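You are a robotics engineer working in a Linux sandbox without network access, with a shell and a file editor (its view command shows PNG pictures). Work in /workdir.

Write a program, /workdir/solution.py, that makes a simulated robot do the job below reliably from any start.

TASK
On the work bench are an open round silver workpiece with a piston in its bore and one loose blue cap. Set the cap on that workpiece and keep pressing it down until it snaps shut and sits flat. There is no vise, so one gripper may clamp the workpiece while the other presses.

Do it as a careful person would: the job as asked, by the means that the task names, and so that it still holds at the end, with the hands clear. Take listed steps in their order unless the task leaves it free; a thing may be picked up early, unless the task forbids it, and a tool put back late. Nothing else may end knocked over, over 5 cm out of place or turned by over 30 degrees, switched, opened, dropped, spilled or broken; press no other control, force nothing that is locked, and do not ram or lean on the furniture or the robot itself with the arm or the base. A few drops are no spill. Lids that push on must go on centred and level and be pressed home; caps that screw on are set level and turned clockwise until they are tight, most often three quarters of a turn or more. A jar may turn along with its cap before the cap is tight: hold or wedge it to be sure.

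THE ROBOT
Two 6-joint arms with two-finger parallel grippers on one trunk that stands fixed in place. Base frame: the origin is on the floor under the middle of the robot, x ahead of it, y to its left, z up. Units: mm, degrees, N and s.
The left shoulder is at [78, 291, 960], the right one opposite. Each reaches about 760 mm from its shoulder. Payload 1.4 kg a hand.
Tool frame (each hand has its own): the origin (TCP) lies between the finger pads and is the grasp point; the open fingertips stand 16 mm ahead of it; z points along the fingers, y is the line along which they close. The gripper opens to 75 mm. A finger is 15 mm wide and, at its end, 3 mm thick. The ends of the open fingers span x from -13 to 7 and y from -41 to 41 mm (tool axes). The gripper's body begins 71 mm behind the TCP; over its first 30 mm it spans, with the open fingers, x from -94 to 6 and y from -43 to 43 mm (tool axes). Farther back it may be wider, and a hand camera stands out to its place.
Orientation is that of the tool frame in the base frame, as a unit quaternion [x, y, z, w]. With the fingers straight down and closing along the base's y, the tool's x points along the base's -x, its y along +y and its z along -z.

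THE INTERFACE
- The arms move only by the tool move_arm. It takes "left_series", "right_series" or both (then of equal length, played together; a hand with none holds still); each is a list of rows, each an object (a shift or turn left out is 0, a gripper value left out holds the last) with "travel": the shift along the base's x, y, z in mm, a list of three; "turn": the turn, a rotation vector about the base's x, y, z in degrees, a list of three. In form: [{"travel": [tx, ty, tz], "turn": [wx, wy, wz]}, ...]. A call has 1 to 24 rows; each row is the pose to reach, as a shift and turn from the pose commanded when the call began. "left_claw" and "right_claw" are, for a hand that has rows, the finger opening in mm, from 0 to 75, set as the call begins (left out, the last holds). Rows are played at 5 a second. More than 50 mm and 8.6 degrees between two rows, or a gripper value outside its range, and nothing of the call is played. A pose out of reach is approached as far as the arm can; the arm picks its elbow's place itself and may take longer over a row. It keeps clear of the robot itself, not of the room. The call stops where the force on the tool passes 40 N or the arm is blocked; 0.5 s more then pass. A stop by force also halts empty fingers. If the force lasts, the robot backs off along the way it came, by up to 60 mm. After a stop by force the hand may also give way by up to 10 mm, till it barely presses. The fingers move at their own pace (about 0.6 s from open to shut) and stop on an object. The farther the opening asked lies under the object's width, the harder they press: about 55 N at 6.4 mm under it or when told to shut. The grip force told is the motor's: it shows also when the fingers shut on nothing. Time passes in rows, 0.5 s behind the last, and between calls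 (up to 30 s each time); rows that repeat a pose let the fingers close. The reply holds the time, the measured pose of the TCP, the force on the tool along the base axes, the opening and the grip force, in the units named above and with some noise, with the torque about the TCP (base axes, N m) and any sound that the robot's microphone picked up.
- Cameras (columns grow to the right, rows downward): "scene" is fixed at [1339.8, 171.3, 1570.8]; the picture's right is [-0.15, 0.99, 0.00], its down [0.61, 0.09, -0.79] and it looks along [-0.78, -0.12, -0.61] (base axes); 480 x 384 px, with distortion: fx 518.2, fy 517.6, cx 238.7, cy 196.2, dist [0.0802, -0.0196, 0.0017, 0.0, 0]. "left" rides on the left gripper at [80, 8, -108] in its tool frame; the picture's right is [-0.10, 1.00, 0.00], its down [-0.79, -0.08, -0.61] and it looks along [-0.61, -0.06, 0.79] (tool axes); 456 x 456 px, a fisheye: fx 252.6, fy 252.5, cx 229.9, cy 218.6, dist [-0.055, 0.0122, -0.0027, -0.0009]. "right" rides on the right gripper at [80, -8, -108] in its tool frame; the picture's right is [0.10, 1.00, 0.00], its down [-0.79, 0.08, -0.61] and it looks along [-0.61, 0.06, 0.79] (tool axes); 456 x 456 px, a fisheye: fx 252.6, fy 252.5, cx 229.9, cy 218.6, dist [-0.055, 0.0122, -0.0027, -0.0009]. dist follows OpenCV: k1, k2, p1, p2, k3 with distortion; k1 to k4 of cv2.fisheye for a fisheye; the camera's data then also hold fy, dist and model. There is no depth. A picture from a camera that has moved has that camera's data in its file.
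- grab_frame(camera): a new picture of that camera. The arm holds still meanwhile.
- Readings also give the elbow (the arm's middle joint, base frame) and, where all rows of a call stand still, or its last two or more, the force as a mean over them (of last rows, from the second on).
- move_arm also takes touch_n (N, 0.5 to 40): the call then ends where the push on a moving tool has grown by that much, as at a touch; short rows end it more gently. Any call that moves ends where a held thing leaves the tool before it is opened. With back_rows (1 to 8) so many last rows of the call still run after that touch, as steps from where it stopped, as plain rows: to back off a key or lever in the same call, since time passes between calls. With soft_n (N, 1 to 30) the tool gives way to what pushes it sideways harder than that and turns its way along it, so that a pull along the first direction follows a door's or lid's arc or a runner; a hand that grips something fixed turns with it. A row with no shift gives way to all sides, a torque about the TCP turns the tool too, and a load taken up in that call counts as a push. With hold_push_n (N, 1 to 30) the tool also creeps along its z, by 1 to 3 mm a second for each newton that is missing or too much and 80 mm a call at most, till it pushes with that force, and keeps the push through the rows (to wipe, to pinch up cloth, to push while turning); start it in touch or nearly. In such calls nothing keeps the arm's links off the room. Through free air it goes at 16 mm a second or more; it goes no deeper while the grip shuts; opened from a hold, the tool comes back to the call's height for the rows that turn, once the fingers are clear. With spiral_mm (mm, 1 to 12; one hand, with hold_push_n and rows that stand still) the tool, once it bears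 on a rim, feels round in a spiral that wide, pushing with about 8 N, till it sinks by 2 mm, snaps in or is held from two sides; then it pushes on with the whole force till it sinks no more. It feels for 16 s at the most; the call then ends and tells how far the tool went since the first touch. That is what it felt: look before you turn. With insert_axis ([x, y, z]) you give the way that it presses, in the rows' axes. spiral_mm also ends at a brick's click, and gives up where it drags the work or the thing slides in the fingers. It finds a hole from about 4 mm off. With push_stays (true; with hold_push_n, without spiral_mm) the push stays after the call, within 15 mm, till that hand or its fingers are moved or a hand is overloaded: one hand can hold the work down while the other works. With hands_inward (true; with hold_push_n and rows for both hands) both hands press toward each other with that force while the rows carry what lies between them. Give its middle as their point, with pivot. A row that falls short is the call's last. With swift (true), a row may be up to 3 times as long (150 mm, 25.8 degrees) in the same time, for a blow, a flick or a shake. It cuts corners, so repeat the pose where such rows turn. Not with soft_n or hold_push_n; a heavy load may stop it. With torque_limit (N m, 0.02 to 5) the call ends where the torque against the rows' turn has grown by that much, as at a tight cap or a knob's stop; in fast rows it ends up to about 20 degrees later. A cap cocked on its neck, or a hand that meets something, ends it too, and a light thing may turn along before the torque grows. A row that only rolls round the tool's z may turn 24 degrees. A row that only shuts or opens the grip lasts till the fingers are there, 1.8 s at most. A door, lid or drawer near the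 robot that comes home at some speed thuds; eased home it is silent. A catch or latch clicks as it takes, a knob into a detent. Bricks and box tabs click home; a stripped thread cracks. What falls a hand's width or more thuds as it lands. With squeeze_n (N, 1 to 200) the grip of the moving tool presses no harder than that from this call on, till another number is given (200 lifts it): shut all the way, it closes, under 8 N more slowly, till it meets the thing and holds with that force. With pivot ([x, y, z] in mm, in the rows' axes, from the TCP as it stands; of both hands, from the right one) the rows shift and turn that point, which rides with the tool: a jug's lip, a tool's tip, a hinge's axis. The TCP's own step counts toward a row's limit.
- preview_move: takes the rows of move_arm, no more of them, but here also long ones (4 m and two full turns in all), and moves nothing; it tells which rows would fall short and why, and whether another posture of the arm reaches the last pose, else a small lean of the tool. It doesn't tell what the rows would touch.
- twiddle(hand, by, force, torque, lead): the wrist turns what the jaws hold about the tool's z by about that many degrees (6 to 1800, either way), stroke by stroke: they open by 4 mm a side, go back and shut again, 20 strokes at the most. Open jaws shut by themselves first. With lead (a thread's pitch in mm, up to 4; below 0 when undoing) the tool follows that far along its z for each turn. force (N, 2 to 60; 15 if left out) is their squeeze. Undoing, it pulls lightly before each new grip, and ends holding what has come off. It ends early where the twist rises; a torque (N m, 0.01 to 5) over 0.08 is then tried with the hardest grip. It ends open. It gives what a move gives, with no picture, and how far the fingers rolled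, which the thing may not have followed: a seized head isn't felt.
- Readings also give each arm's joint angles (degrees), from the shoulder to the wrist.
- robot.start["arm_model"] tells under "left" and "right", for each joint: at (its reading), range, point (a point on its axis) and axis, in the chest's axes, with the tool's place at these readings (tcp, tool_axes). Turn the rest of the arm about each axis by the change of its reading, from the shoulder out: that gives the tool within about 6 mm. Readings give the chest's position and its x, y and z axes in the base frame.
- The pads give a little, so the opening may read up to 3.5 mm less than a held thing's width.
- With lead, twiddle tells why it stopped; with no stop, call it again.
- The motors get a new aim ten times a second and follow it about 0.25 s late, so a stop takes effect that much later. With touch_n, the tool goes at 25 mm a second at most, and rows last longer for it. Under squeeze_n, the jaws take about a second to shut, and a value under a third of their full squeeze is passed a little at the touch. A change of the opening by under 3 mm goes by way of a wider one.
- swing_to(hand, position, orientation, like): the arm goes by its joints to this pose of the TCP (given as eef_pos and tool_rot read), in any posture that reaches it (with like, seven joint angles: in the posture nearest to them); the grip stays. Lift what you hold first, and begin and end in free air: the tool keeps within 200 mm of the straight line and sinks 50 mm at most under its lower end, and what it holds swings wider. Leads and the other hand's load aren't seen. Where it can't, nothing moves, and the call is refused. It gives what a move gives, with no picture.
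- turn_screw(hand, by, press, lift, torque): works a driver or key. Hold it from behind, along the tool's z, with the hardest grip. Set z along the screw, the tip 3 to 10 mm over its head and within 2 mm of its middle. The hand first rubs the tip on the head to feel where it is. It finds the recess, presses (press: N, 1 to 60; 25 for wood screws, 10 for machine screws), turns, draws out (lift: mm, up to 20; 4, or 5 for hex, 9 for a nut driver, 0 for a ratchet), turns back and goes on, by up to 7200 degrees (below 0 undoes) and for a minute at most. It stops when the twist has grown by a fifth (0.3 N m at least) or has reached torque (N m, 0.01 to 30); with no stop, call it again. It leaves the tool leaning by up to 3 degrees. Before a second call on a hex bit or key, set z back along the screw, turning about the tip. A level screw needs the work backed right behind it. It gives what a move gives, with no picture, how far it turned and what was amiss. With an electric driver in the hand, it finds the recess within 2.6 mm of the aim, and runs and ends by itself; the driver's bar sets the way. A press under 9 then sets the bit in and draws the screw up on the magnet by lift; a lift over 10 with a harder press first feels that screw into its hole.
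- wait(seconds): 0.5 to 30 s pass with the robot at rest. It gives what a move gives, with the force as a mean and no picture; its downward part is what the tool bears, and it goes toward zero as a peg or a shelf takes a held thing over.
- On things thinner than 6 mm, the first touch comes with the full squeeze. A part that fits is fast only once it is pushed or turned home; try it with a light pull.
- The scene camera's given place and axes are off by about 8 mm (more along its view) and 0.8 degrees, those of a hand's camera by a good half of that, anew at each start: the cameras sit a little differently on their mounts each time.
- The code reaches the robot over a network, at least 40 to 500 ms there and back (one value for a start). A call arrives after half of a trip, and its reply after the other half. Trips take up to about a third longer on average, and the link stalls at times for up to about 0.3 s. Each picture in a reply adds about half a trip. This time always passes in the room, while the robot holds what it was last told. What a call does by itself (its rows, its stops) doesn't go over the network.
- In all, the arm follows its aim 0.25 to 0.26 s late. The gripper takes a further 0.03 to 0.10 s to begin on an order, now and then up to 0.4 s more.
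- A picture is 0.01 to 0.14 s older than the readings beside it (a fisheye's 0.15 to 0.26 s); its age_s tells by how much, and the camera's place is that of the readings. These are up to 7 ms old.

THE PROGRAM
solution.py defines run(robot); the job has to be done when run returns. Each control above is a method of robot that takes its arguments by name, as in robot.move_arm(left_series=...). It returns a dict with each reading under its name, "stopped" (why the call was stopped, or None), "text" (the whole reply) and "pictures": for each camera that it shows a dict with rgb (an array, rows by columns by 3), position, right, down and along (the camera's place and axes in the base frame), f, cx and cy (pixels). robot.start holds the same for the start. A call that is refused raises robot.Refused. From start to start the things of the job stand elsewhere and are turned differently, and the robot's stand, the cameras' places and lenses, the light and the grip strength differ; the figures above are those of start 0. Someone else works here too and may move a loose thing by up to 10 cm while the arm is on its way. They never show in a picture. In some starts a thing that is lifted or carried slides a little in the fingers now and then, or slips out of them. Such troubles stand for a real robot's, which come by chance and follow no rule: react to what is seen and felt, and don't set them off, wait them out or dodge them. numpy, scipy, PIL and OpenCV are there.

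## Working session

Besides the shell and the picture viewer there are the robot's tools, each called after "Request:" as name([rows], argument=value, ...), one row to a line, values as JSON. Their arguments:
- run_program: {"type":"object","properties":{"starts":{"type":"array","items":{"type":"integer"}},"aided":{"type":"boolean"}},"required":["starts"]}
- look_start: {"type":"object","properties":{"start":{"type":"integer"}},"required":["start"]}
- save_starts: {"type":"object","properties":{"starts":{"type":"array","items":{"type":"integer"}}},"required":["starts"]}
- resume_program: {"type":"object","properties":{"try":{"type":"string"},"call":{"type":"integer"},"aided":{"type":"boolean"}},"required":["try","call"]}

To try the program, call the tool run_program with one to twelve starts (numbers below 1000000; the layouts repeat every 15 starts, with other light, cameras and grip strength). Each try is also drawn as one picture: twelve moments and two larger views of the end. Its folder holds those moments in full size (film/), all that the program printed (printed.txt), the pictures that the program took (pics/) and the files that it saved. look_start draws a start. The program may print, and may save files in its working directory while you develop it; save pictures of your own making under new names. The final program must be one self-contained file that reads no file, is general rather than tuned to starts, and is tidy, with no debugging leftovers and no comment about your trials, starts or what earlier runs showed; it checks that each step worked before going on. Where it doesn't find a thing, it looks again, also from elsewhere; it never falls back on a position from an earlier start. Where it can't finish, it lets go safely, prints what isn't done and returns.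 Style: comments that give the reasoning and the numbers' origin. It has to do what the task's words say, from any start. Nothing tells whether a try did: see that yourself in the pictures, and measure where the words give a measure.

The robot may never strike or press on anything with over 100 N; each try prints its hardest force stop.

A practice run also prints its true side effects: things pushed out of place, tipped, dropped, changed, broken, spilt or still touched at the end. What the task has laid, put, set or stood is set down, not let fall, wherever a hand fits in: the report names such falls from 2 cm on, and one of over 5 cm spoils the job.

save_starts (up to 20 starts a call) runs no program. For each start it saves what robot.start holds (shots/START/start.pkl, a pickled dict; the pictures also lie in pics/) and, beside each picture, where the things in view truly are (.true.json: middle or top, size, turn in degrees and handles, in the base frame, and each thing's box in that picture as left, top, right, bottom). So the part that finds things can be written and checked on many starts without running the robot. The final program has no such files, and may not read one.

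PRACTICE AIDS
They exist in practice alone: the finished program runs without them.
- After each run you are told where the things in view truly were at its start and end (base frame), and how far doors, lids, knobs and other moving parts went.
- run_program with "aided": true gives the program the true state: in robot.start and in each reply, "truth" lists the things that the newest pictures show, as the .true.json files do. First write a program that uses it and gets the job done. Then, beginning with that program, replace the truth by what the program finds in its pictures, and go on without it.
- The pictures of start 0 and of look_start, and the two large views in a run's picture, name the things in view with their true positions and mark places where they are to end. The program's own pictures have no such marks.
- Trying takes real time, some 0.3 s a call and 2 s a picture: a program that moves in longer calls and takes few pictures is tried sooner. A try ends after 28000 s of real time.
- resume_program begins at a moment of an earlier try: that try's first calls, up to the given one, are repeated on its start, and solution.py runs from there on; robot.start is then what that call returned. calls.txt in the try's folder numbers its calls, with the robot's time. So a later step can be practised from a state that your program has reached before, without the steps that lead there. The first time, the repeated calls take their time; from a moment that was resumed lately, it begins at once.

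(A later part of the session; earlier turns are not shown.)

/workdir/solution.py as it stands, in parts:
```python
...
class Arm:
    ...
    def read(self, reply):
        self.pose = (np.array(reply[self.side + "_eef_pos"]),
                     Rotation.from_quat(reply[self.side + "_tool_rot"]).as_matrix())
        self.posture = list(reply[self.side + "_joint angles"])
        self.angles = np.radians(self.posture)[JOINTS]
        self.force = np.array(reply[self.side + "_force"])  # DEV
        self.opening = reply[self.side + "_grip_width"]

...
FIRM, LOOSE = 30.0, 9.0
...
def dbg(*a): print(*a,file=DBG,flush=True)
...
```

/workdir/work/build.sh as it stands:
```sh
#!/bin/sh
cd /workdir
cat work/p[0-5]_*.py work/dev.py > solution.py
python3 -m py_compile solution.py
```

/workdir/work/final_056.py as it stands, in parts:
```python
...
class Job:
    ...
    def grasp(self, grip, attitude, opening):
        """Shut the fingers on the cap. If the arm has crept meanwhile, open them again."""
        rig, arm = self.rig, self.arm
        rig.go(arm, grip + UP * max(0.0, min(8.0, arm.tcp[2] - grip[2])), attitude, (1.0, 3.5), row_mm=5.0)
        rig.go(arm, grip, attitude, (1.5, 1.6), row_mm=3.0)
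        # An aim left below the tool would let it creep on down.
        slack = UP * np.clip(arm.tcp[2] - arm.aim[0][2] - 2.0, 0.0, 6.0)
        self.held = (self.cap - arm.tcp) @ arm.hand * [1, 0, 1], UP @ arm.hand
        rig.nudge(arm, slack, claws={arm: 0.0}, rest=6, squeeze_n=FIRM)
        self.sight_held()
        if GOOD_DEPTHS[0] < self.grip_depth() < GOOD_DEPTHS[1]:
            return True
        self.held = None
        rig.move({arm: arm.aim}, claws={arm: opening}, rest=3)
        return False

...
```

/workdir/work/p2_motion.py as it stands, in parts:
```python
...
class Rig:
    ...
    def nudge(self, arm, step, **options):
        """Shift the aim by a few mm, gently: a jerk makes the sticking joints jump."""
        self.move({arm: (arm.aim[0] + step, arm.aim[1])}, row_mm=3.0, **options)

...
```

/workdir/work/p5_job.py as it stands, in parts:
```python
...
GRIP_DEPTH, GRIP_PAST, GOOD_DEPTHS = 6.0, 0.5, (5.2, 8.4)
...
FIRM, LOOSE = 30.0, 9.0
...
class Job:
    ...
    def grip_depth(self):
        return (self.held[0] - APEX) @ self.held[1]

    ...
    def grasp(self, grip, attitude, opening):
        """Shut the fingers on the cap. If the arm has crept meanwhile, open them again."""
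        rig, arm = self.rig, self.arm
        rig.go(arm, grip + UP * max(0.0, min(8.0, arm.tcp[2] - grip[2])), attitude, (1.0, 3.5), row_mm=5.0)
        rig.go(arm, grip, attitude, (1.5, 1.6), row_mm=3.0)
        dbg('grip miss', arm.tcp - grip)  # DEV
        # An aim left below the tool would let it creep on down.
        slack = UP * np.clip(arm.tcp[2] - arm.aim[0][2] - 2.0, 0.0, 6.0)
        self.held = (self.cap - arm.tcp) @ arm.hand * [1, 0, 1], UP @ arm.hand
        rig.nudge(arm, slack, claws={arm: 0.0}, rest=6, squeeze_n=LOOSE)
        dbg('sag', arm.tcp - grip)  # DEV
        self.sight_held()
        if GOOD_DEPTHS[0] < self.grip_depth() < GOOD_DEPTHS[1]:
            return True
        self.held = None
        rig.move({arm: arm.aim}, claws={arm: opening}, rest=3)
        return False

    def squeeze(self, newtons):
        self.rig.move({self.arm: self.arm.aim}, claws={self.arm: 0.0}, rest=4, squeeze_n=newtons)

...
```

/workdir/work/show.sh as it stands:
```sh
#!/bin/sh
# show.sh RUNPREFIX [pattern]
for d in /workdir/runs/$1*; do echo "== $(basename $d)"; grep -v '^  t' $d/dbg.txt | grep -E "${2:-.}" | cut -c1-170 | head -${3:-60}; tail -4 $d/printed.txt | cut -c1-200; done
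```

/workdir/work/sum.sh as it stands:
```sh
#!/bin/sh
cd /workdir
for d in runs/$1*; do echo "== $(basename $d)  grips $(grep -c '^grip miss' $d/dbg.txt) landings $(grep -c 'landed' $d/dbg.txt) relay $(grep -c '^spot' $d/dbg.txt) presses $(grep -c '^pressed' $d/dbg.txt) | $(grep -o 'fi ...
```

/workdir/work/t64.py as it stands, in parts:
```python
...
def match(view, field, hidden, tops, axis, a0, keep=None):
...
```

View /workdir/runs/061_start123/film.png

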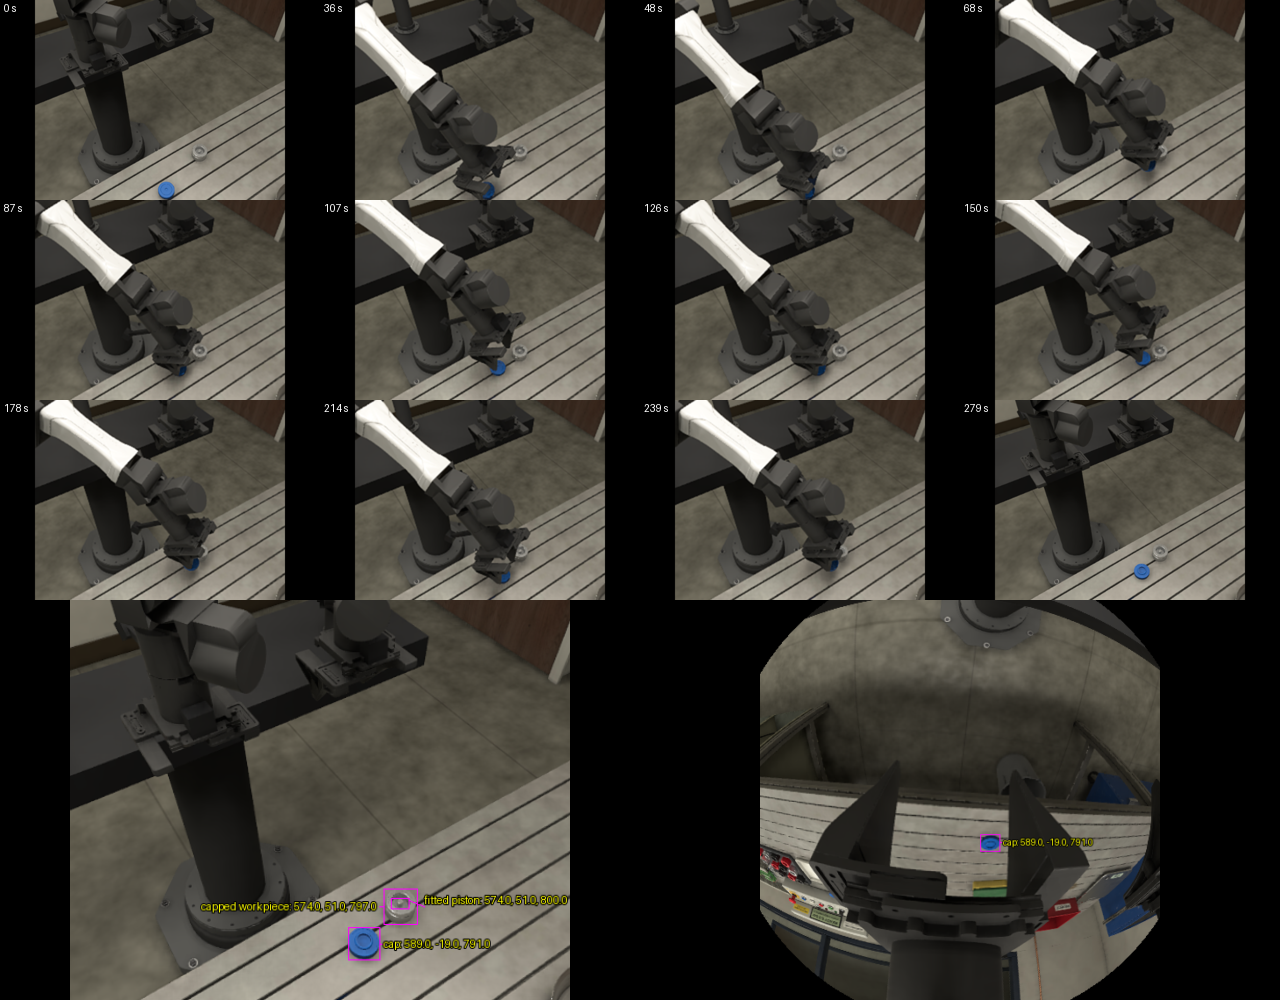

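```bash
cd /workdir && for s in 13 211 220 221; do echo "=== $s"; grep -n -B7 -A1 -m1 -E "left the tool|not in the fingers" runs/061_start$s/dbg.txt | cut -c1-150; grep -A3 "not in the fingers" runs/061_start$s/dbg.txt | grep -v '^  t' | head -0; grep -v '^  t' runs/061_start$s/dbg.txt | grep -A1 "not in the fingers" | cut -c1-150; done; echo; grep -n -B9 -m2 "left the tool; the commanded pose is now the measured one \[" runs/061_start13/dbg.txt | cut -c1-150
```

```text
=== 13
33-lean least 44.0 wanted 49.0 to place 62.0
34-  t 48.0 r at [665.6 -82.4 793.1] err [0.9 0.2 4. ] [ 0.2 -0.2  0.2] F [-1.2 -1.1  0.2] w 66.3 q3 55
35-  t 49.3 r at [665.9 -82.1 793.2] err [-0.1 -0.2  4.3] [ 0.1 -0.   0.1] F [-3.6 -1.4  0.9] w 66.3 q3 55
36-  t 50.6 r at [666.9 -82.  793.6] err [-0.2 -0.6  4.9] [0.1 0.3 0.1] F [-7.3 -3.   0.7] w 66.3 q3 54
37-grip miss [-0.5 -0.6  0.7]
38-  t 52.7 r at [667.  -82.5 794.2] err [-0.1 -1.1  2.6] [0.1 0.2 0.1] F [ 5.6  1.3 -1.2] w 43.4 q3 55
39-sag [-0.4 -1.1  1.3]
40:[pic 7] !! setback the cap is not in the fingers
41-  t 54.5 r at [666.6 -81.7 793.8] err [2.6 0.5 4.2] [ 0.1 -0.7  0.1] F [ 4.3  0.3 -0.1] w 39.1 q3 55
[pic 7] !! setback the cap is not in the fingers
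[pic 8] cap [668.  -80.3 784.9] [1.4 0.2] 1.00 skew [-1.  -3.   1.2] TRUE [ -65.5 -113.5  -25. ] tilt 0 W [683.  50.]
--
[pic 12] !! setback the cap is not in the fingers
[pic 13] cap [602.3  43.9 791.2] [-0.9 -4. ] 1.00 skew [0. 0. 0.] TRUE [-73.4 -43.6 -25. ] tilt 0 W [683.  50.]
=== 211
55-  t 75.6 r at [707.6 -72.5 805.9] err [ 0.5 -0.6  3. ] [ 0.3  0.1 -0.2] F [2.5 0.8 0.1] w 66.1 q3 43
56-  t 77.1 r at [707.5 -72.8 804.2] err [ 0.1 -0.9 -2.9] [ 0.3 -0.  -0.1] F [ 6.1  2.3 -0.1] w 65.9 q3 43
57-  t 78.8 r at [707.2 -72.7 804.4] err [-0.5 -0.8 -6.6] [ 0.2  0.1 -0.1] F [-2.1 -1.7 -1.2] w 66.3 q3 43
58-  t 80.3 r at [706.1 -73.1 804.7] err [ -2.   -1.2 -11.6] [ 0.   0.7 -0.2] F [-1.9 -1.2 -2.1] w 66.3 q3 43
59-  t 81.9 r at [708.  -72.8 810.4] err [ -1.8  -1.2 -11. ] [ 0.   0.8 -0.1] F [ 0.  -0.5 -1.6] w 66.3 q3 42
60-grip miss [-0.4 -0.1  0.2]
61-  t 85.0 r at [711.5 -73.  818.1] err [ 1.7 -1.4 -3.3] [ 0.1 -0.2 -0.3] F [-9.5 -3.2  2.4] w 26.6 q3 42
62:!! stopped in row 1 (right hand): the held thing left the tool; the commanded pose is now the measured one ['stopped in row 1 (right hand): the hel
63-!! setback stopped in row 1 (right hand): the held thing left the tool; the commanded pose is now the measured one
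[pic 9] !! setback the cap is not in the fingers
[pic 10] cap [711.4 -69.9 795.5] [ 1.4 -1.1] 1.00 skew [-0.7  1.8  0.8] TRUE [ -41.9 -148.5  -25. ] tilt 0 W [700.  78.]
=== 220
44-  t 62.3 r at [ 710.3 -135.4  811.7] err [0.8 1.  2.1] [ 0.2 -0.4  0.1] F [-1.6 -1.1 -0.6] w 65.7 q3 57
45-[pic 8] cap [ 719.5 -132.6  802.4] [-0.2  0.1] 0.94 skew [ 0.1  2.1 -0.1] TRUE [ -43.6 -123.1  -25. ] tilt 0 W [723.   0.]
46-lean least 44.5 wanted 59.5 to place 59.5
47-  t 64.3 r at [ 710.6 -135.4  812. ] err [-0.1  0.5  2.4] [0.1 0.  0.1] F [-5.  -1.5  0.2] w 65.7 q3 57
48-  t 65.7 r at [ 710.7 -134.9  812.2] err [-0.5  0.4  2.4] [0.2 0.2 0.1] F [-6.6 -1.1  1.7] w 65.7 q3 57
49-grip miss [-0.6 -0.3  1.3]
50-  t 69.0 r at [ 714.3 -132.7  816.5] err [3.1 2.6 6.3] [ 0.4 -1.2  0.1] F [ 6.2  0.9 -1.9] w 26.7 q3 57
51:!! stopped in row 3 (right hand): the held thing left the tool; the commanded pose is now the measured one ['stopped in row 3 (right hand): the hel
52-!! setback stopped in row 3 (right hand): the held thing left the tool; the commanded pose is now the measured one
[pic 9] !! setback the cap is not in the fingers
[pic 10] cap [ 696.1 -131.5  796.3] [-1. -0.] 1.00 skew [-0.   2.3  0. ] TRUE [ -60.6 -119.5  -25. ] tilt 0 W [723.   0.]
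=== 221
82-  t 141.4 l at [645.9  45.1 797.5] err [-0.3 -1.2  1.5] [ 0.1 -0.2 -0.1] F [ 0.  -0.7  0. ] w 65.8 q3 67
83-[pic 11] cap [658.9  38.4 792.4] [-0.7  0.8] 1.00 skew [-1.2 -0.6  1.5] TRUE [-25.9 -68.1 -25. ] tilt 0 W [700.  92.]
84-lean least 39.5 wanted 51.5 to place 51.5
85-  t 143.7 l at [648.8  43.8 800.3] err [-1.5 -0.2  1.7] [ 0.1  0.1 -0.1] F [-2.5  0.9  1. ] w 65.8 q3 67
86-  t 145.2 l at [650.5  42.2 802.4] err [-1.6 -0.3  3.4] [ 0.3  0.2 -0.1] F [-6.1  2.3  2.1] w 65.8 q3 66
87-grip miss [-0.7  0.4  1.6]
88-  t 148.4 l at [655.   39.4 808. ] err [ 2.9 -3.1  7.6] [-0.5 -1.3 -0.2] F [ 5.5 -2.1 -0.5] w 27.0 q3 66
89:!! stopped in row 7 (left hand): the held thing left the tool; the commanded pose is now the measured one ['stopped in row 7 (left hand): the held 
90-!! setback stopped in row 7 (left hand): the held thing left the tool; the commanded pose is now the measured one
[pic 12] !! setback the cap is not in the fingers
[pic 13] cap [639.1  48.7 789.5] [ 1.7 -0.3] 0.98 skew [-1.5  0.3  1.9] TRUE [-39.1 -68.2 -25. ] tilt 0 W [700.  92.]

63-grip miss [0.5 0.5 1.6]
64-  t 90.1 r at [665.7 -84.2 793.8] err [1.1 2.5 2.7] [ 0.3 -0.5  0.1] F [-7.6 -2.2  0. ] w 39.2 q3 55
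65-sag [0.6 0.1 1.4]
66-[pic 11] held [ 3.  -0.1  7.7] [-7.2 -4.2] 0.64 depth 8.2
67-  t 94.1 r at [661.7 -84.6 817.7] err [ -4.1  -0.5 -15. ] [-0.6  1.4  0.1] F [ 0.5  0.1 -2.3] w 39.2 q3 53
68-  t 95.8 r at [662.6 -84.8 821.7] err [ -4.4  -0.9 -17. ] [-0.7  1.7  0. ] F [-0.2 -0.4 -2.5] w 39.2 q3 52
69-  t 97.5 r at [664.5 -84.4 830.5] err [ -3.4  -0.7 -14.2] [-0.6  1.3  0.1] F [ 2.5  0.6 -1.8] w 39.2 q3 52
70-spot [608.3  70.3 770.4]
71-  t 103.1 r at [597.3  57.2 849.8] err [ 1.3 -2.1  5.1] [ 0.3 -0.3 -0. ] F [ 3.8  2.2 -0.3] w 20.8 q3 52
72:!! stopped in row 24 (right hand): the held thing left the tool; the commanded pose is now the measured one ['stopped in row 24 (right hand): the h
```

```bash
cd /workdir && python - <<'EOF'
import glob,re,os,collections
# per run: carrying squeeze in that version, number of starts, falls, and slides seen between looks
rows=collections.OrderedDict()
for d in sorted(glob.glob('runs/0*')):
    f=d+'/dbg.txt'
    if not os.path.exists(f): continue
    t=open(f).read(); src=open(d+'/solution.py').read()
    r=os.path.basename(d)[:3]
    m=re.findall(r'FIRM, LOOSE = ([\d.]+)',src)
    falls=len(re.findall(r"^!! stopped in row \d+ \(\w+ hand\): the held thing left",t,re.M))
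    rows.setdefault(r,[m[:1], 'DROP' in t, []])[2].append((d.split('start')[1],falls))
for r,(m,h,L) in rows.items():
    print(r,m,'harness' if h else '',len(L),'falls:',[(s,n) for s,n in L if n])
EOF
```

```text
010 []  1 falls: []
011 []  2 falls: []
012 []  2 falls: []
013 []  1 falls: []
014 []  1 falls: []
015 []  1 falls: []
016 []  1 falls: []
017 []  1 falls: []
018 []  1 falls: []
019 []  2 falls: []
020 []  2 falls: []
021 []  4 falls: []
022 []  3 falls: []
024 []  4 falls: []
025 []  6 falls: []
026 []  1 falls: []
027 []  1 falls: []
028 []  1 falls: []
030 []  1 falls: []
031 ['30.0']  6 falls: []
033 ['30.0']  1 falls: []
034 ['30.0']  1 falls: []
035 ['30.0']  1 falls: []
036 ['30.0']  8 falls: [('46', 1)]
038 []  1 falls: []
039 []  1 falls: []
040 []  1 falls: []
041 []  3 falls: []
042 ['30.0']  2 falls: [('55', 1)]
044 ['30.0'] harness 4 falls: [('55', 1)]
045 ['30.0']  12 falls: []
046 ['30.0'] harness 8 falls: []
047 ['30.0'] harness 6 falls: []
048 ['30.0']  1 falls: []
049 ['30.0']  8 falls: [('60', 1)]
050 ['30.0']  8 falls: []
051 ['30.0']  12 falls: []
052 ['30.0']  12 falls: [('123', 2), ('124', 1)]
053 ['30.0']  10 falls: []
054 ['30.0']  12 falls: []
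055 ['30.0'] harness 10 falls: []
057 ['30.0']  5 falls: [('214', 1)]
058 ['30.0']  6 falls: [('214', 1), ('55', 1)]
059 ['30.0']  5 falls: [('123', 1), ('124', 1), ('60', 1)]
060 ['30.0']  5 falls: [('123', 1)]
061 ['30.0']  12 falls: [('123', 3), ('124', 1), ('13', 1), ('211', 1), ('220', 1), ('221', 1)]
```

```bash
cd /workdir && python - <<'EOF'
p='work/p5_job.py'; s=open(p).read()
def rep(a,b):
    global s
    assert s.count(a)==1,(s.count(a),a)
    s=s.replace(a,b)
rep('''rig.nudge(arm, slack, claws={arm: 0.0}, rest=6, squeeze_n=LOOSE)''','''rig.nudge(arm, slack, claws={arm: 0.0}, rest=6, squeeze_n=FIRM)''')
rep('''        if GOOD_DEPTHS[0] < self.grip_depth() < GOOD_DEPTHS[1]:
            return True
''','''        if GOOD_DEPTHS[0] < self.grip_depth() < GOOD_DEPTHS[1]:
            self.squeeze(LOOSE)
            return True
''')
rep('''        """Shut the fingers on the cap. If the arm has crept meanwhile, open them again."""
''','''        """Shut the fingers on the cap, firmly at first, since a light grip shuts slowly.
        If the arm has crept meanwhile, open them again."""
''')
open(p,'w').write(s)
EOF
sh work/build.sh
```

```text
(no output)
```

Request:
run_program(starts=[46,55,60,123,124,214,13,211,220,221,212,219], aided=true)

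```text
start 46: the program ran to its end; ended at 213 s after 125 calls; force stops 0; side effects: none; picture: runs/062_start46/film.png
truly, at the start (base frame, mm): capped workpiece middle [700.0, 78.0, 797.0], turned -90.0 degrees
truly, at the end (base frame, mm): capped workpiece middle [698.0, 79.0, 797.0], turned -90.0 degrees; cap middle [698.0, 79.0, 813.0], turned -77.0 degrees
Done: the cap has snapped shut and sits flat.

start 55: the program ran to its end; ended at 205 s after 101 calls; force stops 0; side effects: none; picture: runs/062_start55/film.png
truly, at the start (base frame, mm): capped workpiece middle [723.0, 0.0, 797.0], turned -90.0 degrees; cap middle [710.0, -130.0, 791.0], turned -90.0 degrees
truly, at the end (base frame, mm): capped workpiece middle [725.0, 2.0, 797.0], turned -89.0 degrees
Done: the cap has snapped shut and sits flat.

start 60: the program ran to its end; ended at 251 s after 117 calls; force stops 0; side effects: none; picture: runs/062_start60/film.png
truly, at the start (base frame, mm): capped workpiece middle [656.0, 100.0, 797.0], turned -90.0 degrees
truly, at the end (base frame, mm): capped workpiece middle [655.0, 101.0, 797.0], turned -90.0 degrees
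truly, parts that move: kitchen scale tare button slides from 0 (shut) to 2 (open) mm: -0 at the start, -0 to -0 on the way, -0 at the end
Done: the cap has snapped shut and sits flat.

start 123: the program ran to its end; ended at 280 s after 159 calls; force stops 0; side effects: none; picture: runs/062_start123/film.png
truly, at the start (base frame, mm): capped workpiece middle [573.0, 50.0, 797.0], turned -90.0 degrees; fitted piston middle [573.0, 50.0, 800.0], turned -170.0 degrees; cap middle [610.0, -80.0, 791.0], turned -90.0 degrees
truly, at the end (base frame, mm): capped workpiece middle [592.0, 86.0, 797.0], turned -89.0 degrees; cap middle [592.0, 86.0, 813.0], turned -94.0 degrees
truly, parts that move: kitchen scale tare button slides from 0 (shut) to 2 (open) mm: -0 at the start, -0 to -0 on the way, -0 at the end
Done: the cap has snapped shut and sits flat.

start 124: the program ran to its end; ended at 136 s after 73 calls; force stops 0; side effects: none; picture: runs/062_start124/film.png
truly, at the start (base frame, mm): capped workpiece middle [556.0, 50.0, 797.0], turned -90.0 degrees; cap middle [610.0, -80.0, 791.0], turned -90.0 degrees; fitted piston middle [556.0, 50.0, 800.0], turned -170.0 degrees
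truly, at the end (base frame, mm): capped workpiece middle [562.0, 55.0, 797.0], turned -89.0 degrees; cap middle [562.0, 55.0, 813.0], turned -77.0 degrees; fitted piston middle [562.0, 55.0, 800.0], turned -167.0 degrees
truly, parts that move: kitchen scale tare button slides from 0 (shut) to 2 (open) mm: -0 at the start, -0 to -0 on the way, -0 at the end
Done: the cap has snapped shut and sits flat.

start 214: the program ran to its end; ended at 159 s after 88 calls; force stops 0; side effects: none; picture: runs/062_start214/film.png
truly, at the start (base frame, mm): capped workpiece middle [556.0, 50.0, 797.0], turned -90.0 degrees; fitted piston middle [556.0, 50.0, 800.0], turned -170.0 degrees; cap middle [610.0, -80.0, 791.0], turned -90.0 degrees
truly, at the end (base frame, mm): capped workpiece middle [555.0, 50.0, 797.0], turned -90.0 degrees; cap middle [555.0, 50.0, 813.0], turned -81.0 degrees; fitted piston middle [555.0, 51.0, 800.0], turned -170.0 degrees
truly, parts that move: kitchen scale tare button slides from 0 (shut) to 2 (open) mm: -0 at the start, -0 to -0 on the way, -0 at the end
Done: the cap has snapped shut and sits flat.

start 13: the program ran to its end; ended at 207 s after 108 calls; force stops 0; side effects: none; picture: runs/062_start13/film.png
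truly, at the start (base frame, mm): capped workpiece middle [683.0, 50.0, 797.0], turned -90.0 degrees; cap middle [660.0, -80.0, 791.0], turned -90.0 degrees; fitted piston middle [683.0, 50.0, 800.0], turned -170.0 degrees
truly, at the end (base frame, mm): capped workpiece middle [680.0, 49.0, 797.0], turned -90.0 degrees; cap middle [680.0, 49.0, 813.0], turned -74.0 degrees
truly, parts that move: kitchen scale tare button slides from 0 (shut) to 2 (open) mm: -0 at the start, -0 to -0 on the way, -0 at the end; measure button slides from 0 (shut) to 4 (open) mm: -0 at the start, -0 to -0 on the way, -0 at the end
Done: the cap has snapped shut and sits flat.

start 211: the program ran to its end; ended at 290 s after 153 calls; force stops 0; side effects: none; picture: runs/062_start211/film.png
truly, at the start (base frame, mm): capped workpiece middle [700.0, 78.0, 797.0], turned -90.0 degrees
truly, at the end (base frame, mm): capped workpiece middle [700.0, 79.0, 797.0], turned -91.0 degrees
truly, parts that move: kitchen scale tare button slides from 0 (shut) to 2 (open) mm: -0 at the start, -0 to -0 on the way, -0 at the end
Done: the cap has snapped shut and sits flat.

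start 220: the program ran to its end; ended at 152 s after 79 calls; force stops 0; side effects: none; picture: runs/062_start220/film.png
truly, at the start (base frame, mm): capped workpiece middle [723.0, 0.0, 797.0], turned -90.0 degrees
truly, at the end (base frame, mm): capped workpiece middle [720.0, -1.0, 797.0], turned -90.0 degrees
Done: the cap has snapped shut and sits flat.

start 221: the program ran to its end; ended at 255 s after 123 calls; force stops 0; side effects: none; picture: runs/062_start221/film.png
truly, at the start (base frame, mm): capped workpiece middle [700.0, 92.0, 797.0], turned -90.0 degrees; fitted piston middle [700.0, 92.0, 800.0], turned -170.0 degrees
truly, at the end (base frame, mm): capped workpiece middle [699.0, 94.0, 797.0], turned -90.0 degrees; cap middle [699.0, 94.0, 813.0], turned -73.0 degrees
Done: the cap has snapped shut and sits flat.

start 212: the program ran to its end; ended at 346 s after 181 calls; force stops 0; side effects: none; picture: runs/062_start212/film.png
truly, at the start (base frame, mm): capped workpiece middle [564.0, 0.0, 797.0], turned -90.0 degrees; fitted piston middle [564.0, 0.0, 800.0], turned -170.0 degrees; cap middle [610.0, -130.0, 791.0], turned -90.0 degrees
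truly, at the end (base frame, mm): capped workpiece middle [563.0, -1.0, 797.0], turned -89.0 degrees; cap middle [563.0, -1.0, 813.0], turned -81.0 degrees; fitted piston middle [562.0, -1.0, 800.0], turned -168.0 degrees
truly, parts that move: kitchen scale tare button slides from 0 (shut) to 2 (open) mm: -0 at the start, -0 to -0 on the way, -0 at the end
Done: the cap has snapped shut and sits flat.

start 219: the program ran to its end; ended at 118 s after 63 calls; force stops 0; side effects: none; picture: runs/062_start219/film.png
truly, at the start (base frame, mm): capped workpiece middle [617.0, 0.0, 797.0], turned -90.0 degrees; cap middle [660.0, -130.0, 791.0], turned -90.0 degrees; fitted piston middle [617.0, 0.0, 800.0], turned -170.0 degrees
truly, at the end (base frame, mm): capped workpiece middle [620.0, 2.0, 797.0], turned -89.0 degrees; cap middle [620.0, 2.0, 813.0], turned -77.0 degrees; fitted piston middle [620.0, 2.0, 800.0], turned -165.0 degrees
truly, parts that move: kitchen scale tare button slides from 0 (shut) to 2 (open) mm: -0 at the start, -0 to -0 on the way, -0 at the end
Done: the cap has snapped shut and sits flat.
```

```bash
cd /workdir; sh work/sum.sh 062 | cut -c1-130; sh work/show.sh 062_start212 '!!|held|spot|landed|drawn|pressed|offset' 80 | cut -c1-120; sh work/show.sh 062_start123 '!!|held|spot|landed|drawn|pressed|shove|cap ' 80 | cut -c1-130
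```

```text
== 062_start123  grips 4 landings 1 relay 0 presses 1 |  [ 0.9 -0.4] 0.97 gap 0.0 2.33 TRUE [ 0.  0. -3.] tilt 0 W [592.  86.]
!! stopped in row 9 (right hand): the held thing left the tool; the commanded pose is now the measured one ['stopped in row 9 (rig
!! setback stopped in row 9 (right hand): the held thing left the tool; the commanded pose is now the measured one
[pic 7] !! setback the cap is not in the fingers
shove from [ 7.  -2.9 -8. ] way [ 0.5  0.9 -0. ]
shove to [22.8 32.9 -7.9]
!! stopped in row 12 (left hand): the held thing left the tool; the commanded pose is now the measured one ['stopped in row 12 (le
!! setback stopped in row 12 (left hand): the held thing left the tool; the commanded pose is now the measured one
[pic 18] !! setback the cap is not in the fingers
== 062_start124  grips 2 landings 1 relay 0 presses 1 |  [1.4 1.3] 1.00 gap 0.3 1.71 TRUE [ 0.  0. -3.] tilt 0 W [562.  55.]
== 062_start13  grips 3 landings 1 relay 1 presses 1 |  [1.4 0.2] 1.00 gap 0.4 1.90 TRUE [ 0.  0. -3.] tilt 0 W [680.  49.]
== 062_start211  grips 6 landings 1 relay 1 presses 2 |  [0.8 0.1] 1.00 gap 0.2 1.98 TRUE [ 0.  0. -3.] tilt 0 W [700.  79.]
[pic 7] !! setback the cap is not in the fingers
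!! stopped in row 12 (left hand): the arm was blocked; the commanded pose is now the measured one ['stopped in row 12 (left hand):
== 062_start212  grips 4 landings 1 relay 3 presses 1 |  [0.2 0.1] 1.00 gap -0.2 2.81 TRUE [ 0.  0. -3.] tilt 0 W [563.  -1.]
== 062_start214  grips 2 landings 1 relay 0 presses 1 |  [-0.1  0.9] 1.00 gap 0.0 1.96 TRUE [ 0.  0. -3.] tilt 0 W [555.  50.]
!! stopped in row 1 (right hand): the held thing left the tool; the commanded pose is now the measured one ['stopped in row 1 (rig
!! setback stopped in row 1 (right hand): the held thing left the tool; the commanded pose is now the measured one
[pic 6] !! setback the cap is not in the fingers
== 062_start219  grips 1 landings 1 relay 0 presses 1 |  [0.3 0.8] 1.00 gap -0.2 1.77 TRUE [ 0.  0. -3.] tilt 0 W [620.   2.]
== 062_start220  grips 1 landings 1 relay 0 presses 1 |  [-0.5  0.1] 1.00 gap -0.1 3.40 TRUE [ 0.  0. -3.] tilt 0 W [720.  -1.
== 062_start221  grips 3 landings 1 relay 1 presses 1 |  [ 1.1 -0.4] 1.00 gap 0.2 2.85 TRUE [ 0.  0. -3.] tilt 0 W [699.  94.]
== 062_start46  grips 6 landings 1 relay 1 presses 1 |  [ 1.4 -0.8] 1.00 gap 0.0 2.99 TRUE [ 0.  0. -3.] tilt 0 W [698.  79.]
== 062_start55  grips 2 landings 1 relay 1 presses 1 |  [-0.2  0.5] 1.00 gap 0.2 2.55 TRUE [ 0.  0. -3.] tilt 0 W [725.   2.]
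== 062_start60  grips 3 landings 1 relay 1 presses 1 |  [1.8 0. ] 1.00 gap 0.5 1.77 TRUE [ 0.  0. -3.] tilt 0 W [655. 101.]
== 062_start212
[pic 5] held [ 0.8  0.  13.4] [ 0.1 -0.3] 0.98 depth 5.3
[pic 6] held [ 1.2  0.1 15.9] [-0.1 -0.5] 0.99 depth 3.0
spot [650.9 -75.3 794.7]
[pic 10] held [ 1.9  0.1 12. ] [-0.4 -0.2] 0.98 depth 5.7
[pic 11] held [ 3.9  0.1 15.8] [-0.5  0.4] 0.95 depth 1.4
spot [ 647.3 -137.2  795. ]
[pic 15] held [ 0.4  0.1 11.3] [-0.4  0.1] 0.95 depth 7.2
[pic 16] held [ 3.3  0.1 15.4] [ 1.6 -0.2] 0.97 depth 2.2
spot [611.5 -87.2 794.2]
[pic 20] held [ 1.5  0.  12. ] [-0.2  0.1] 0.98 depth 6.0
[pic 21] held [ 1.   0.1 12.5] [ 0.4 -0.1] 0.95 depth 5.9
[pic 22] held [ 1.2  0.1 12. ] [-1.7  0.1] 0.95 depth 6.1
offset [-7.1  2.  16.9] TRUE [-3.4  2.1 16. ] tilt 1 W [564.   0.]
[pic 23] held [ 1.   0.1 12.6] [-0.5 -0.1] 0.99 depth 5.8
offset [-8.4 -0.6  3.9] TRUE [-5.8  0.1  4. ] tilt 0 W [564.   0.]
[pic 24] held [ 0.8  0.1 12.6] [-0.4 -0.3] 0.98 depth 5.9
[pic 25] landed [-6.3  0.4  0.1] Fz 2.3 TRUE [-3.6 -0.1  0. ] tilt 0 W [564.   0.]
!!  ['heard: snap']
[pic 26] drawn [-2.9  0.8 -2.8] Fz 3.6 TRUE [ 0.  0. -3.] tilt 1 W [563.  -1.]
[pic 27] held [ 1.1 -0.  12.2] [-0.1 -0.5] 0.99 depth 6.1
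pressed 13 True gap -0.2 tilt 0.5 [-5.3  0.6 -2.9] Fz 1.8 TRUE [ 0.  0. -3.] tilt 0 W [563.  -1.]
Done: the cap has snapped shut and sits flat.
== 062_start123
[pic 2] cap [614.2 -76.7 794. ] [ 0.9 -0.3] 0.99 skew [0. 0. 0.] TRUE [ -14.2 -134.4  -25. ] tilt 0 W [573.  50.]
[pic 3] cap [613.  -78.  795.9] [0.3 0.4] 1.00 skew [0. 0. 0.] TRUE [ -14.1 -134.4  -25. ] tilt 0 W [573.  50.]
[pic 4] cap [613.5 -77.4 796. ] [-0.   0.2] 1.00 skew [-0.2 -0.5  0.2] TRUE [ -14.2 -134.4  -25. ] tilt 0 W [573.  50.]
[pic 5] held [-1.1 -0.1 12.9] [-1.1 -0.4] 0.95 depth 6.8
[pic 6] held [-1.8 -0.1 13.5] [ 0.3 -0.8] 0.91 depth 6.9
!! stopped in row 9 (right hand): the held thing left the tool; the commanded pose is now the measured one ['stopped in row 9 (rig
!! setback stopped in row 9 (right hand): the held thing left the tool; the commanded pose is now the measured one
[pic 7] !! setback the cap is not in the fingers
[pic 8] cap [587.7  12.5 793. ] [  9.5 -38.5] 0.99 skew [0. 0. 0.] TRUE [ 21.9 -23.4 -14. ] tilt 46 W [573.  50.]
[pic 9] cap [586.   11.6 800.9] [  5.2 -36.5] 0.87 skew [0. 0. 0.] TRUE [ 21.9 -23.3 -14. ] tilt 46 W [573.  50.]
shove from [ 7.  -2.9 -8. ] way [ 0.5  0.9 -0. ]
shove to [22.8 32.9 -7.9]
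[pic 12] cap [588.5  16.1 791.9] [2.3 1.2] 0.96 skew [0. 0. 0.] TRUE [ 27.4 -63.6 -25. ] tilt 0 W [593.  85.]
[pic 13] cap [590.7  16.6 792.9] [1.6 0.8] 0.92 skew [0. 0. 0.] TRUE [ 27.2 -63.7 -25. ] tilt 0 W [593.  85.]
[pic 14] cap [592.7  15.7 793. ] [-0.3  0. ] 0.94 skew [-1.1 -1.   0.9] TRUE [ 27.2 -63.7 -25. ] tilt 0 W [593.  85.]
[pic 15] held [ 4.7 -0.2 10.4] [-0.1  0.3] 1.00 depth 5.1
[pic 16] cap [593.7  15.5 793.2] [-0.7  0.3] 0.95 skew [-1.  -0.7  0.9] TRUE [ 27.1 -61.5 -25. ] tilt 0 W [593.  85.]
[pic 17] held [ 4.4 -0.2 10.5] [0.7 0.1] 0.96 depth 5.3
!! stopped in row 12 (left hand): the held thing left the tool; the commanded pose is now the measured one ['stopped in row 12 (le
!! setback stopped in row 12 (left hand): the held thing left the tool; the commanded pose is now the measured one
[pic 18] !! setback the cap is not in the fingers
[pic 19] cap [577.9   0.1 790.7] [ 1.4 -0.5] 0.96 skew [-1.   0.1  0.8] TRUE [ 28.6 -85.2 -25. ] tilt 0 W [593.  85.]
[pic 20] cap [577.9  -3.5 792.8] [ 1.3 -0.3] 0.93 skew [-1.   0.1  0.8] TRUE [ 29. -85. -25.] tilt 0 W [593.  85.]
[pic 21] cap [579.3  -4.9 793.3] [-0.3  0.2] 0.96 skew [-1.3 -1.2  1.1] TRUE [ 29.1 -85.  -25. ] tilt 0 W [593.  85.]
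[pic 22] held [ 1.3 -0.1 11.2] [0.  0.2] 0.90 depth 6.7
[pic 23] held [ 1.1 -0.2 11.3] [ 0.9 -0.3] 0.89 depth 6.8
[pic 24] held [ 1.  -0.2 11.5] [-0.   0.2] 0.89 depth 6.6
[pic 25] held [ 1.  -0.2 11.7] [-0.3  0.4] 0.88 depth 6.5
[pic 26] held [ 1.1 -0.2 11.3] [-0.4 -0.1] 0.94 depth 6.7
[pic 27] held [ 1.1 -0.2 11.4] [-0.4 -0.1] 0.96 depth 6.7
[pic 28] held [ 1.  -0.2 11.5] [-0.5  0. ] 0.96 depth 6.6
[pic 29] held [ 1.1 -0.1 11.5] [-0.6  0.3] 0.88 depth 6.6
[pic 30] landed [-7.   0.6 -1.1] Fz 2.6 TRUE [-7.2 -0.7  1. ] tilt 1 W [593.  86.]
!!  ['heard: snap']
[pic 31] drawn [-0.4 -0.  -4. ] Fz 3.1 TRUE [ 0.  0. -3.] tilt 1 W [592.  86.]
[pic 32] held [ 1.  -0.1 11.4] [-0. -0.] 0.91 depth 6.7
pressed 13 True gap 0.0 tilt 0.0 [-0.8  0.5 -4.1] Fz 2.9 TRUE [ 0.  0. -3.] tilt 0 W [592.  86.]
Done: the cap has snapped shut and sits flat.
```

```bash
cd /workdir && cat > work/t71.py <<'EOF'
import glob,re,os,sys
import numpy as np
# carries: from an accepted grasp to the landing; slides (depth change) and falls per run
for r in sys.argv[1:]:
    out=[];n=0
    for d in sorted(glob.glob('runs/%s*'%r)):
        if not os.path.exists(d+'/dbg.txt'): continue
        L=[l for l in open(d+'/dbg.txt') if not l.startswith('  t')]
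        prev=None; ev=[]; after=False
        for l in L:
            if l.startswith('grip miss'): prev=None; after=True
            m=re.search(r'held .* depth (-?[\d.]+)',l)
            if m:
                v=float(m.group(1))
                if after and 5.2<v<8.4: n+=1
                after=False
                if prev is not None and prev-v>1.5: ev.append('slide %.1f'%(prev-v))
                prev=v
            if 'landed' in l or l.startswith('spot'): prev=None
            if re.match(r'!! stopped.*left the tool',l): ev.append('FALL'+('(grasp)' if after else ''))
            m=re.search(r'\] cap .*tilt (\d+)',l)
            if m and ev and ev[-1].startswith('FALL'): ev[-1]='fell->'+m.group(1)+ev[-1][4:]
        if ev: out.append((d.split('start')[1],ev))
    print(r,'carries',n,out)
EOF
python work/t71.py 045 049 050 051 052 053 054 057 058 059 060 061 062; grep -n -B6 -m1 "left the tool" runs/062_start214/dbg.txt | cut -c1-140;  grep -n -B5 -m1 "not in the fingers" runs/062_start211/dbg.txt | cut -c1-140
```

```text
045 carries 11 [('7', ['slide 1.7'])]
049 carries 12 [('60', ['fell->0'])]
050 carries 13 []
051 carries 15 []
052 carries 19 [('123', ['fell->0', 'fell->0']), ('124', ['fell->0']), ('127', ['slide 2.6'])]
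053 carries 10 []
054 carries 16 []
057 carries 9 [('214', ['fell->0']), ('217', ['slide 5.0'])]
058 carries 7 [('214', ['FALL']), ('55', ['FALL'])]
059 carries 5 [('123', ['FALL']), ('124', ['FALL']), ('60', ['FALL'])]
060 carries 6 [('123', ['FALL']), ('214', ['slide 3.5']), ('55', ['slide 2.9'])]
061 carries 21 [('123', ['slide 6.2', 'fell->0', 'slide 8.4', 'fell->0', 'fell->180']), ('124', ['fell->43']), ('13', ['fell->0']), ('211', ['fell->0(grasp)']), ('220', ['fell->0(grasp)']), ('221', ['fell->0(grasp)']), ('55', ['slide 2.7'])]
062 carries 24 [('123', ['fell->46', 'fell->0']), ('212', ['slide 2.3', 'slide 4.3', 'slide 5.0']), ('214', ['fell->0']), ('55', ['slide 2.1'])]
28-sag [-1.4 -0.9 -1.2]
29-[pic 5] held [-1.  -0.  11.1] [-0.2 -0.7] 0.97 depth 8.2
30-  t 45.2 r at [610.9 -86.  798.6] err [ 0.8 -1.4  1.1] [ 0.  -0.2 -0.2] F [ 2.1 -0.1 -1. ] w 38.9 q3 65
31-  t 48.6 r at [608.2 -88.2 827. ] err [ -2.7  -2.2 -13.5] [-0.5  1.1  0. ] F [ 0.2  0.4 -2.6] w 38.9 q3 61
32-  t 50.8 r at [610.  -88.2 835.3] err [ -1.7  -2.9 -11.2] [-0.4  1.  -0.2] F [-3.5 -0.4 -1.5] w 29.0 q3 60
33-  t 51.6 r at [609.9 -88.3 834.4] err [ -2.1  -3.6 -15.4] [-0.6  1.4 -0.1] F [-8.8 -3.4 -0.8] w 17.1 q3 60
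34:!! stopped in row 1 (right hand): the held thing left the tool; the commanded pose is now the measured one ['stopped in row 1 (right hand
37-  t 51.8 r at [706.6 -81.6 807.8] err [-3.   0.8 -2.4] [-0.3  0.6 -0.1] F [-4.  -1.4 -0.4] w 65.7 q3 47
38-  t 53.1 r at [709.1 -81.3 811. ] err [-1.9  0.5 -0.6] [-0.1  0.5 -0.1] F [-2.2 -0.7 -0.8] w 65.7 q3 47
39-grip miss [ 0.7 -0.5  1. ]
40-  t 57.7 r at [710.8 -80.8 812.8] err [-0.2  1.   1.2] [ 0.1 -0.2 -0. ] F [3.3 1.7 0. ] w 0.0 q3 47
41-sag [ 2.4 -0.   2.8]
42:[pic 7] !! setback the cap is not in the fingers
```

Request:
run_program(starts=[230,231,232,233,234,235,236,237,238,239,240,241], aided=true)

```text
start 230: the program ran to its end; ended at 132 s after 66 calls; force stops 0; side effects: none; picture: runs/063_start230/film.png
truly, at the start (base frame, mm): capped workpiece middle [672.0, 0.0, 797.0], turned -90.0 degrees; fitted piston middle [672.0, 0.0, 800.0], turned -170.0 degrees; cap middle [660.0, -130.0, 791.0], turned -90.0 degrees
truly, at the end (base frame, mm): capped workpiece middle [670.0, 0.0, 797.0], turned -89.0 degrees; cap middle [670.0, 0.0, 813.0], turned -79.0 degrees
truly, parts that move: kitchen scale tare button slides from 0 (shut) to 2 (open) mm: -0 at the start, -0 to -0 on the way, -0 at the end
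Done: the cap has snapped shut and sits flat.

start 231: the program ran to its end; ended at 125 s after 65 calls; force stops 0; side effects: none; picture: runs/063_start231/film.png
truly, at the start (base frame, mm): capped workpiece middle [566.0, 50.0, 797.0], turned -90.0 degrees; fitted piston middle [566.0, 50.0, 800.0], turned -170.0 degrees; cap middle [610.0, -80.0, 791.0], turned -90.0 degrees
truly, at the end (base frame, mm): capped workpiece middle [565.0, 50.0, 797.0], turned -90.0 degrees; cap middle [565.0, 50.0, 813.0], turned -78.0 degrees; fitted piston middle [564.0, 50.0, 800.0], turned -169.0 degrees
truly, parts that move: kitchen scale tare button slides from 0 (shut) to 2 (open) mm: -0 at the start, -0 to -0 on the way, -0 at the end
Done: the cap has snapped shut and sits flat.

start 232: the program ran to its end; ended at 193 s after 122 calls; force stops 0; side effects: none; picture: runs/063_start232/film.png
truly, at the start (base frame, mm): capped workpiece middle [621.0, 50.0, 797.0], turned -90.0 degrees; cap middle [660.0, -80.0, 791.0], turned -90.0 degrees; fitted piston middle [621.0, 50.0, 800.0], turned -170.0 degrees
truly, at the end (base frame, mm): capped workpiece middle [622.0, 52.0, 797.0], turned -91.0 degrees; cap middle [622.0, 52.0, 813.0], turned -79.0 degrees; fitted piston middle [622.0, 52.0, 800.0], turned -170.0 degrees
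truly, parts that move: kitchen scale tare button slides from 0 (shut) to 2 (open) mm: -0 at the start, -0 to -0 on the way, -0 at the end
Done: the cap has snapped shut and sits flat.

start 233: the program ran to its end; ended at 123 s after 72 calls; force stops 0; side effects: none; picture: runs/063_start233/film.png
truly, at the start (base frame, mm): capped workpiece middle [603.0, 50.0, 797.0], turned -90.0 degrees; fitted piston middle [603.0, 50.0, 800.0], turned -170.0 degrees; cap middle [660.0, -80.0, 791.0], turned -90.0 degrees
truly, at the end (base frame, mm): capped workpiece middle [602.0, 50.0, 797.0], turned -90.0 degrees; cap middle [602.0, 50.0, 813.0], turned -78.0 degrees; fitted piston middle [602.0, 50.0, 800.0], turned -169.0 degrees
truly, parts that move: kitchen scale tare button slides from 0 (shut) to 2 (open) mm: -0 at the start, -0 to -0 on the way, -0 at the end
Done: the cap has snapped shut and sits flat.

start 234: the program ran to its end; ended at 322 s after 197 calls; force stops 0; side effects: none; picture: runs/063_start234/film.png
truly, at the start (base frame, mm): capped workpiece middle [617.0, 0.0, 797.0], turned -90.0 degrees; fitted piston middle [617.0, 0.0, 800.0], turned -170.0 degrees; cap middle [660.0, -130.0, 791.0], turned -90.0 degrees
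truly, at the end (base frame, mm): capped workpiece middle [620.0, 3.0, 797.0], turned -92.0 degrees; cap middle [620.0, 3.0, 813.0], turned -73.0 degrees; fitted piston middle [620.0, 2.0, 800.0], turned -171.0 degrees
truly, parts that move: kitchen scale tare button slides from 0 (shut) to 2 (open) mm: -0 at the start, -0 to -0 on the way, -0 at the end; left press button slides from 0 (shut) to 4 (open) mm: -0 at the start, -0 to -0 on the way, -0 at the end
Done: the cap has snapped shut and sits flat.

start 235: the program ran to its end; ended at 187 s after 101 calls; force stops 0; side effects: none; picture: runs/063_start235/film.png
truly, at the start (base frame, mm): capped workpiece middle [723.0, 0.0, 797.0], turned -90.0 degrees; cap middle [710.0, -130.0, 791.0], turned -90.0 degrees; fitted piston middle [723.0, 0.0, 800.0], turned -170.0 degrees
truly, at the end (base frame, mm): capped workpiece middle [726.0, 3.0, 797.0], turned -88.0 degrees; cap middle [726.0, 3.0, 813.0], turned -77.0 degrees
Done: the cap has snapped shut and sits flat.

start 236: the program ran to its end; ended at 235 s after 129 calls; force stops 0; side effects: none; picture: runs/063_start236/film.png
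truly, at the start (base frame, mm): capped workpiece middle [700.0, 92.0, 797.0], turned -90.0 degrees; cap middle [710.0, -80.0, 791.0], turned -90.0 degrees; fitted piston middle [700.0, 92.0, 800.0], turned -170.0 degrees
truly, at the end (base frame, mm): capped workpiece middle [698.0, 94.0, 797.0], turned -90.0 degrees; cap middle [698.0, 94.0, 813.0], turned -85.0 degrees
truly, parts that move: kitchen scale tare button slides from 0 (shut) to 2 (open) mm: -0 at the start, -0 to -0 on the way, -0 at the end
Done: the cap has snapped shut and sits flat.

start 237: the program ran to its end; ended at 202 s after 101 calls; force stops 0; side effects: none; picture: runs/063_start237/film.png
truly, at the start (base frame, mm): capped workpiece middle [600.0, 89.0, 797.0], turned -90.0 degrees; cap middle [610.0, -80.0, 791.0], turned -90.0 degrees; fitted piston middle [600.0, 89.0, 800.0], turned -170.0 degrees
truly, at the end (base frame, mm): capped workpiece middle [599.0, 89.0, 797.0], turned -90.0 degrees; cap middle [599.0, 89.0, 813.0], turned -78.0 degrees; fitted piston middle [599.0, 89.0, 800.0], turned -169.0 degrees
truly, parts that move: kitchen scale tare button slides from 0 (shut) to 2 (open) mm: -0 at the start, -0 to -0 on the way, -0 at the end
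Done: the cap has snapped shut and sits flat.

start 238: the program ran to its end; ended at 180 s after 96 calls; force stops 0; side effects: none; picture: runs/063_start238/film.png
truly, at the start (base frame, mm): capped workpiece middle [683.0, 50.0, 797.0], turned -90.0 degrees; fitted piston middle [683.0, 50.0, 800.0], turned -170.0 degrees; cap middle [660.0, -80.0, 791.0], turned -90.0 degrees
truly, at the end (base frame, mm): capped workpiece middle [680.0, 49.0, 797.0], turned -90.0 degrees; cap middle [680.0, 49.0, 813.0], turned -75.0 degrees
truly, parts that move: kitchen scale tare button slides from 0 (shut) to 2 (open) mm: -0 at the start, -0 to -0 on the way, -0 at the end
Done: the cap has snapped shut and sits flat.

start 239: the program ran to its end; ended at 129 s after 72 calls; force stops 0; side effects: none; picture: runs/063_start239/film.png
truly, at the start (base frame, mm): capped workpiece middle [683.0, 50.0, 797.0], turned -90.0 degrees; fitted piston middle [683.0, 50.0, 800.0], turned -170.0 degrees; cap middle [660.0, -80.0, 791.0], turned -90.0 degrees
truly, at the end (base frame, mm): capped workpiece middle [681.0, 48.0, 797.0], turned -89.0 degrees; cap middle [681.0, 48.0, 813.0], turned -80.0 degrees; fitted piston middle [681.0, 48.0, 800.0], turned -169.0 degrees
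truly, parts that move: left press button slides from 0 (shut) to 4 (open) mm: -0 at the start, -0 to -0 on the way, -0 at the end; kitchen scale tare button slides from 0 (shut) to 2 (open) mm: -0 at the start, -0 to -0 on the way, -0 at the end; measure button slides from 0 (shut) to 4 (open) mm: -0 at the start, -0 to -0 on the way, -0 at the end
Done: the cap has snapped shut and sits flat.

start 240: the program ran to its end; ended at 218 s after 124 calls; force stops 0; side effects: none; picture: runs/063_start240/film.png
truly, at the start (base frame, mm): capped workpiece middle [656.0, 100.0, 797.0], turned -90.0 degrees; fitted piston middle [656.0, 100.0, 800.0], turned -170.0 degrees; cap middle [710.0, -30.0, 791.0], turned -90.0 degrees
truly, at the end (base frame, mm): capped workpiece middle [655.0, 101.0, 797.0], turned -90.0 degrees; cap middle [655.0, 101.0, 813.0], turned -77.0 degrees
truly, parts that move: kitchen scale tare button slides from 0 (shut) to 2 (open) mm: -0 at the start, -0 to -0 on the way, -0 at the end
Done: the cap has snapped shut and sits flat.

start 241: the program ran to its end; ended at 193 s after 112 calls; force stops 0; side effects: none; picture: runs/063_start241/film.png
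truly, at the start (base frame, mm): capped workpiece middle [700.0, 78.0, 797.0], turned -90.0 degrees; cap middle [710.0, -80.0, 791.0], turned -90.0 degrees; fitted piston middle [700.0, 78.0, 800.0], turned -170.0 degrees
truly, at the end (base frame, mm): capped workpiece middle [702.0, 78.0, 797.0], turned -90.0 degrees; cap middle [702.0, 78.0, 813.0], turned -74.0 degrees
Done: the cap has snapped shut and sits flat.
```

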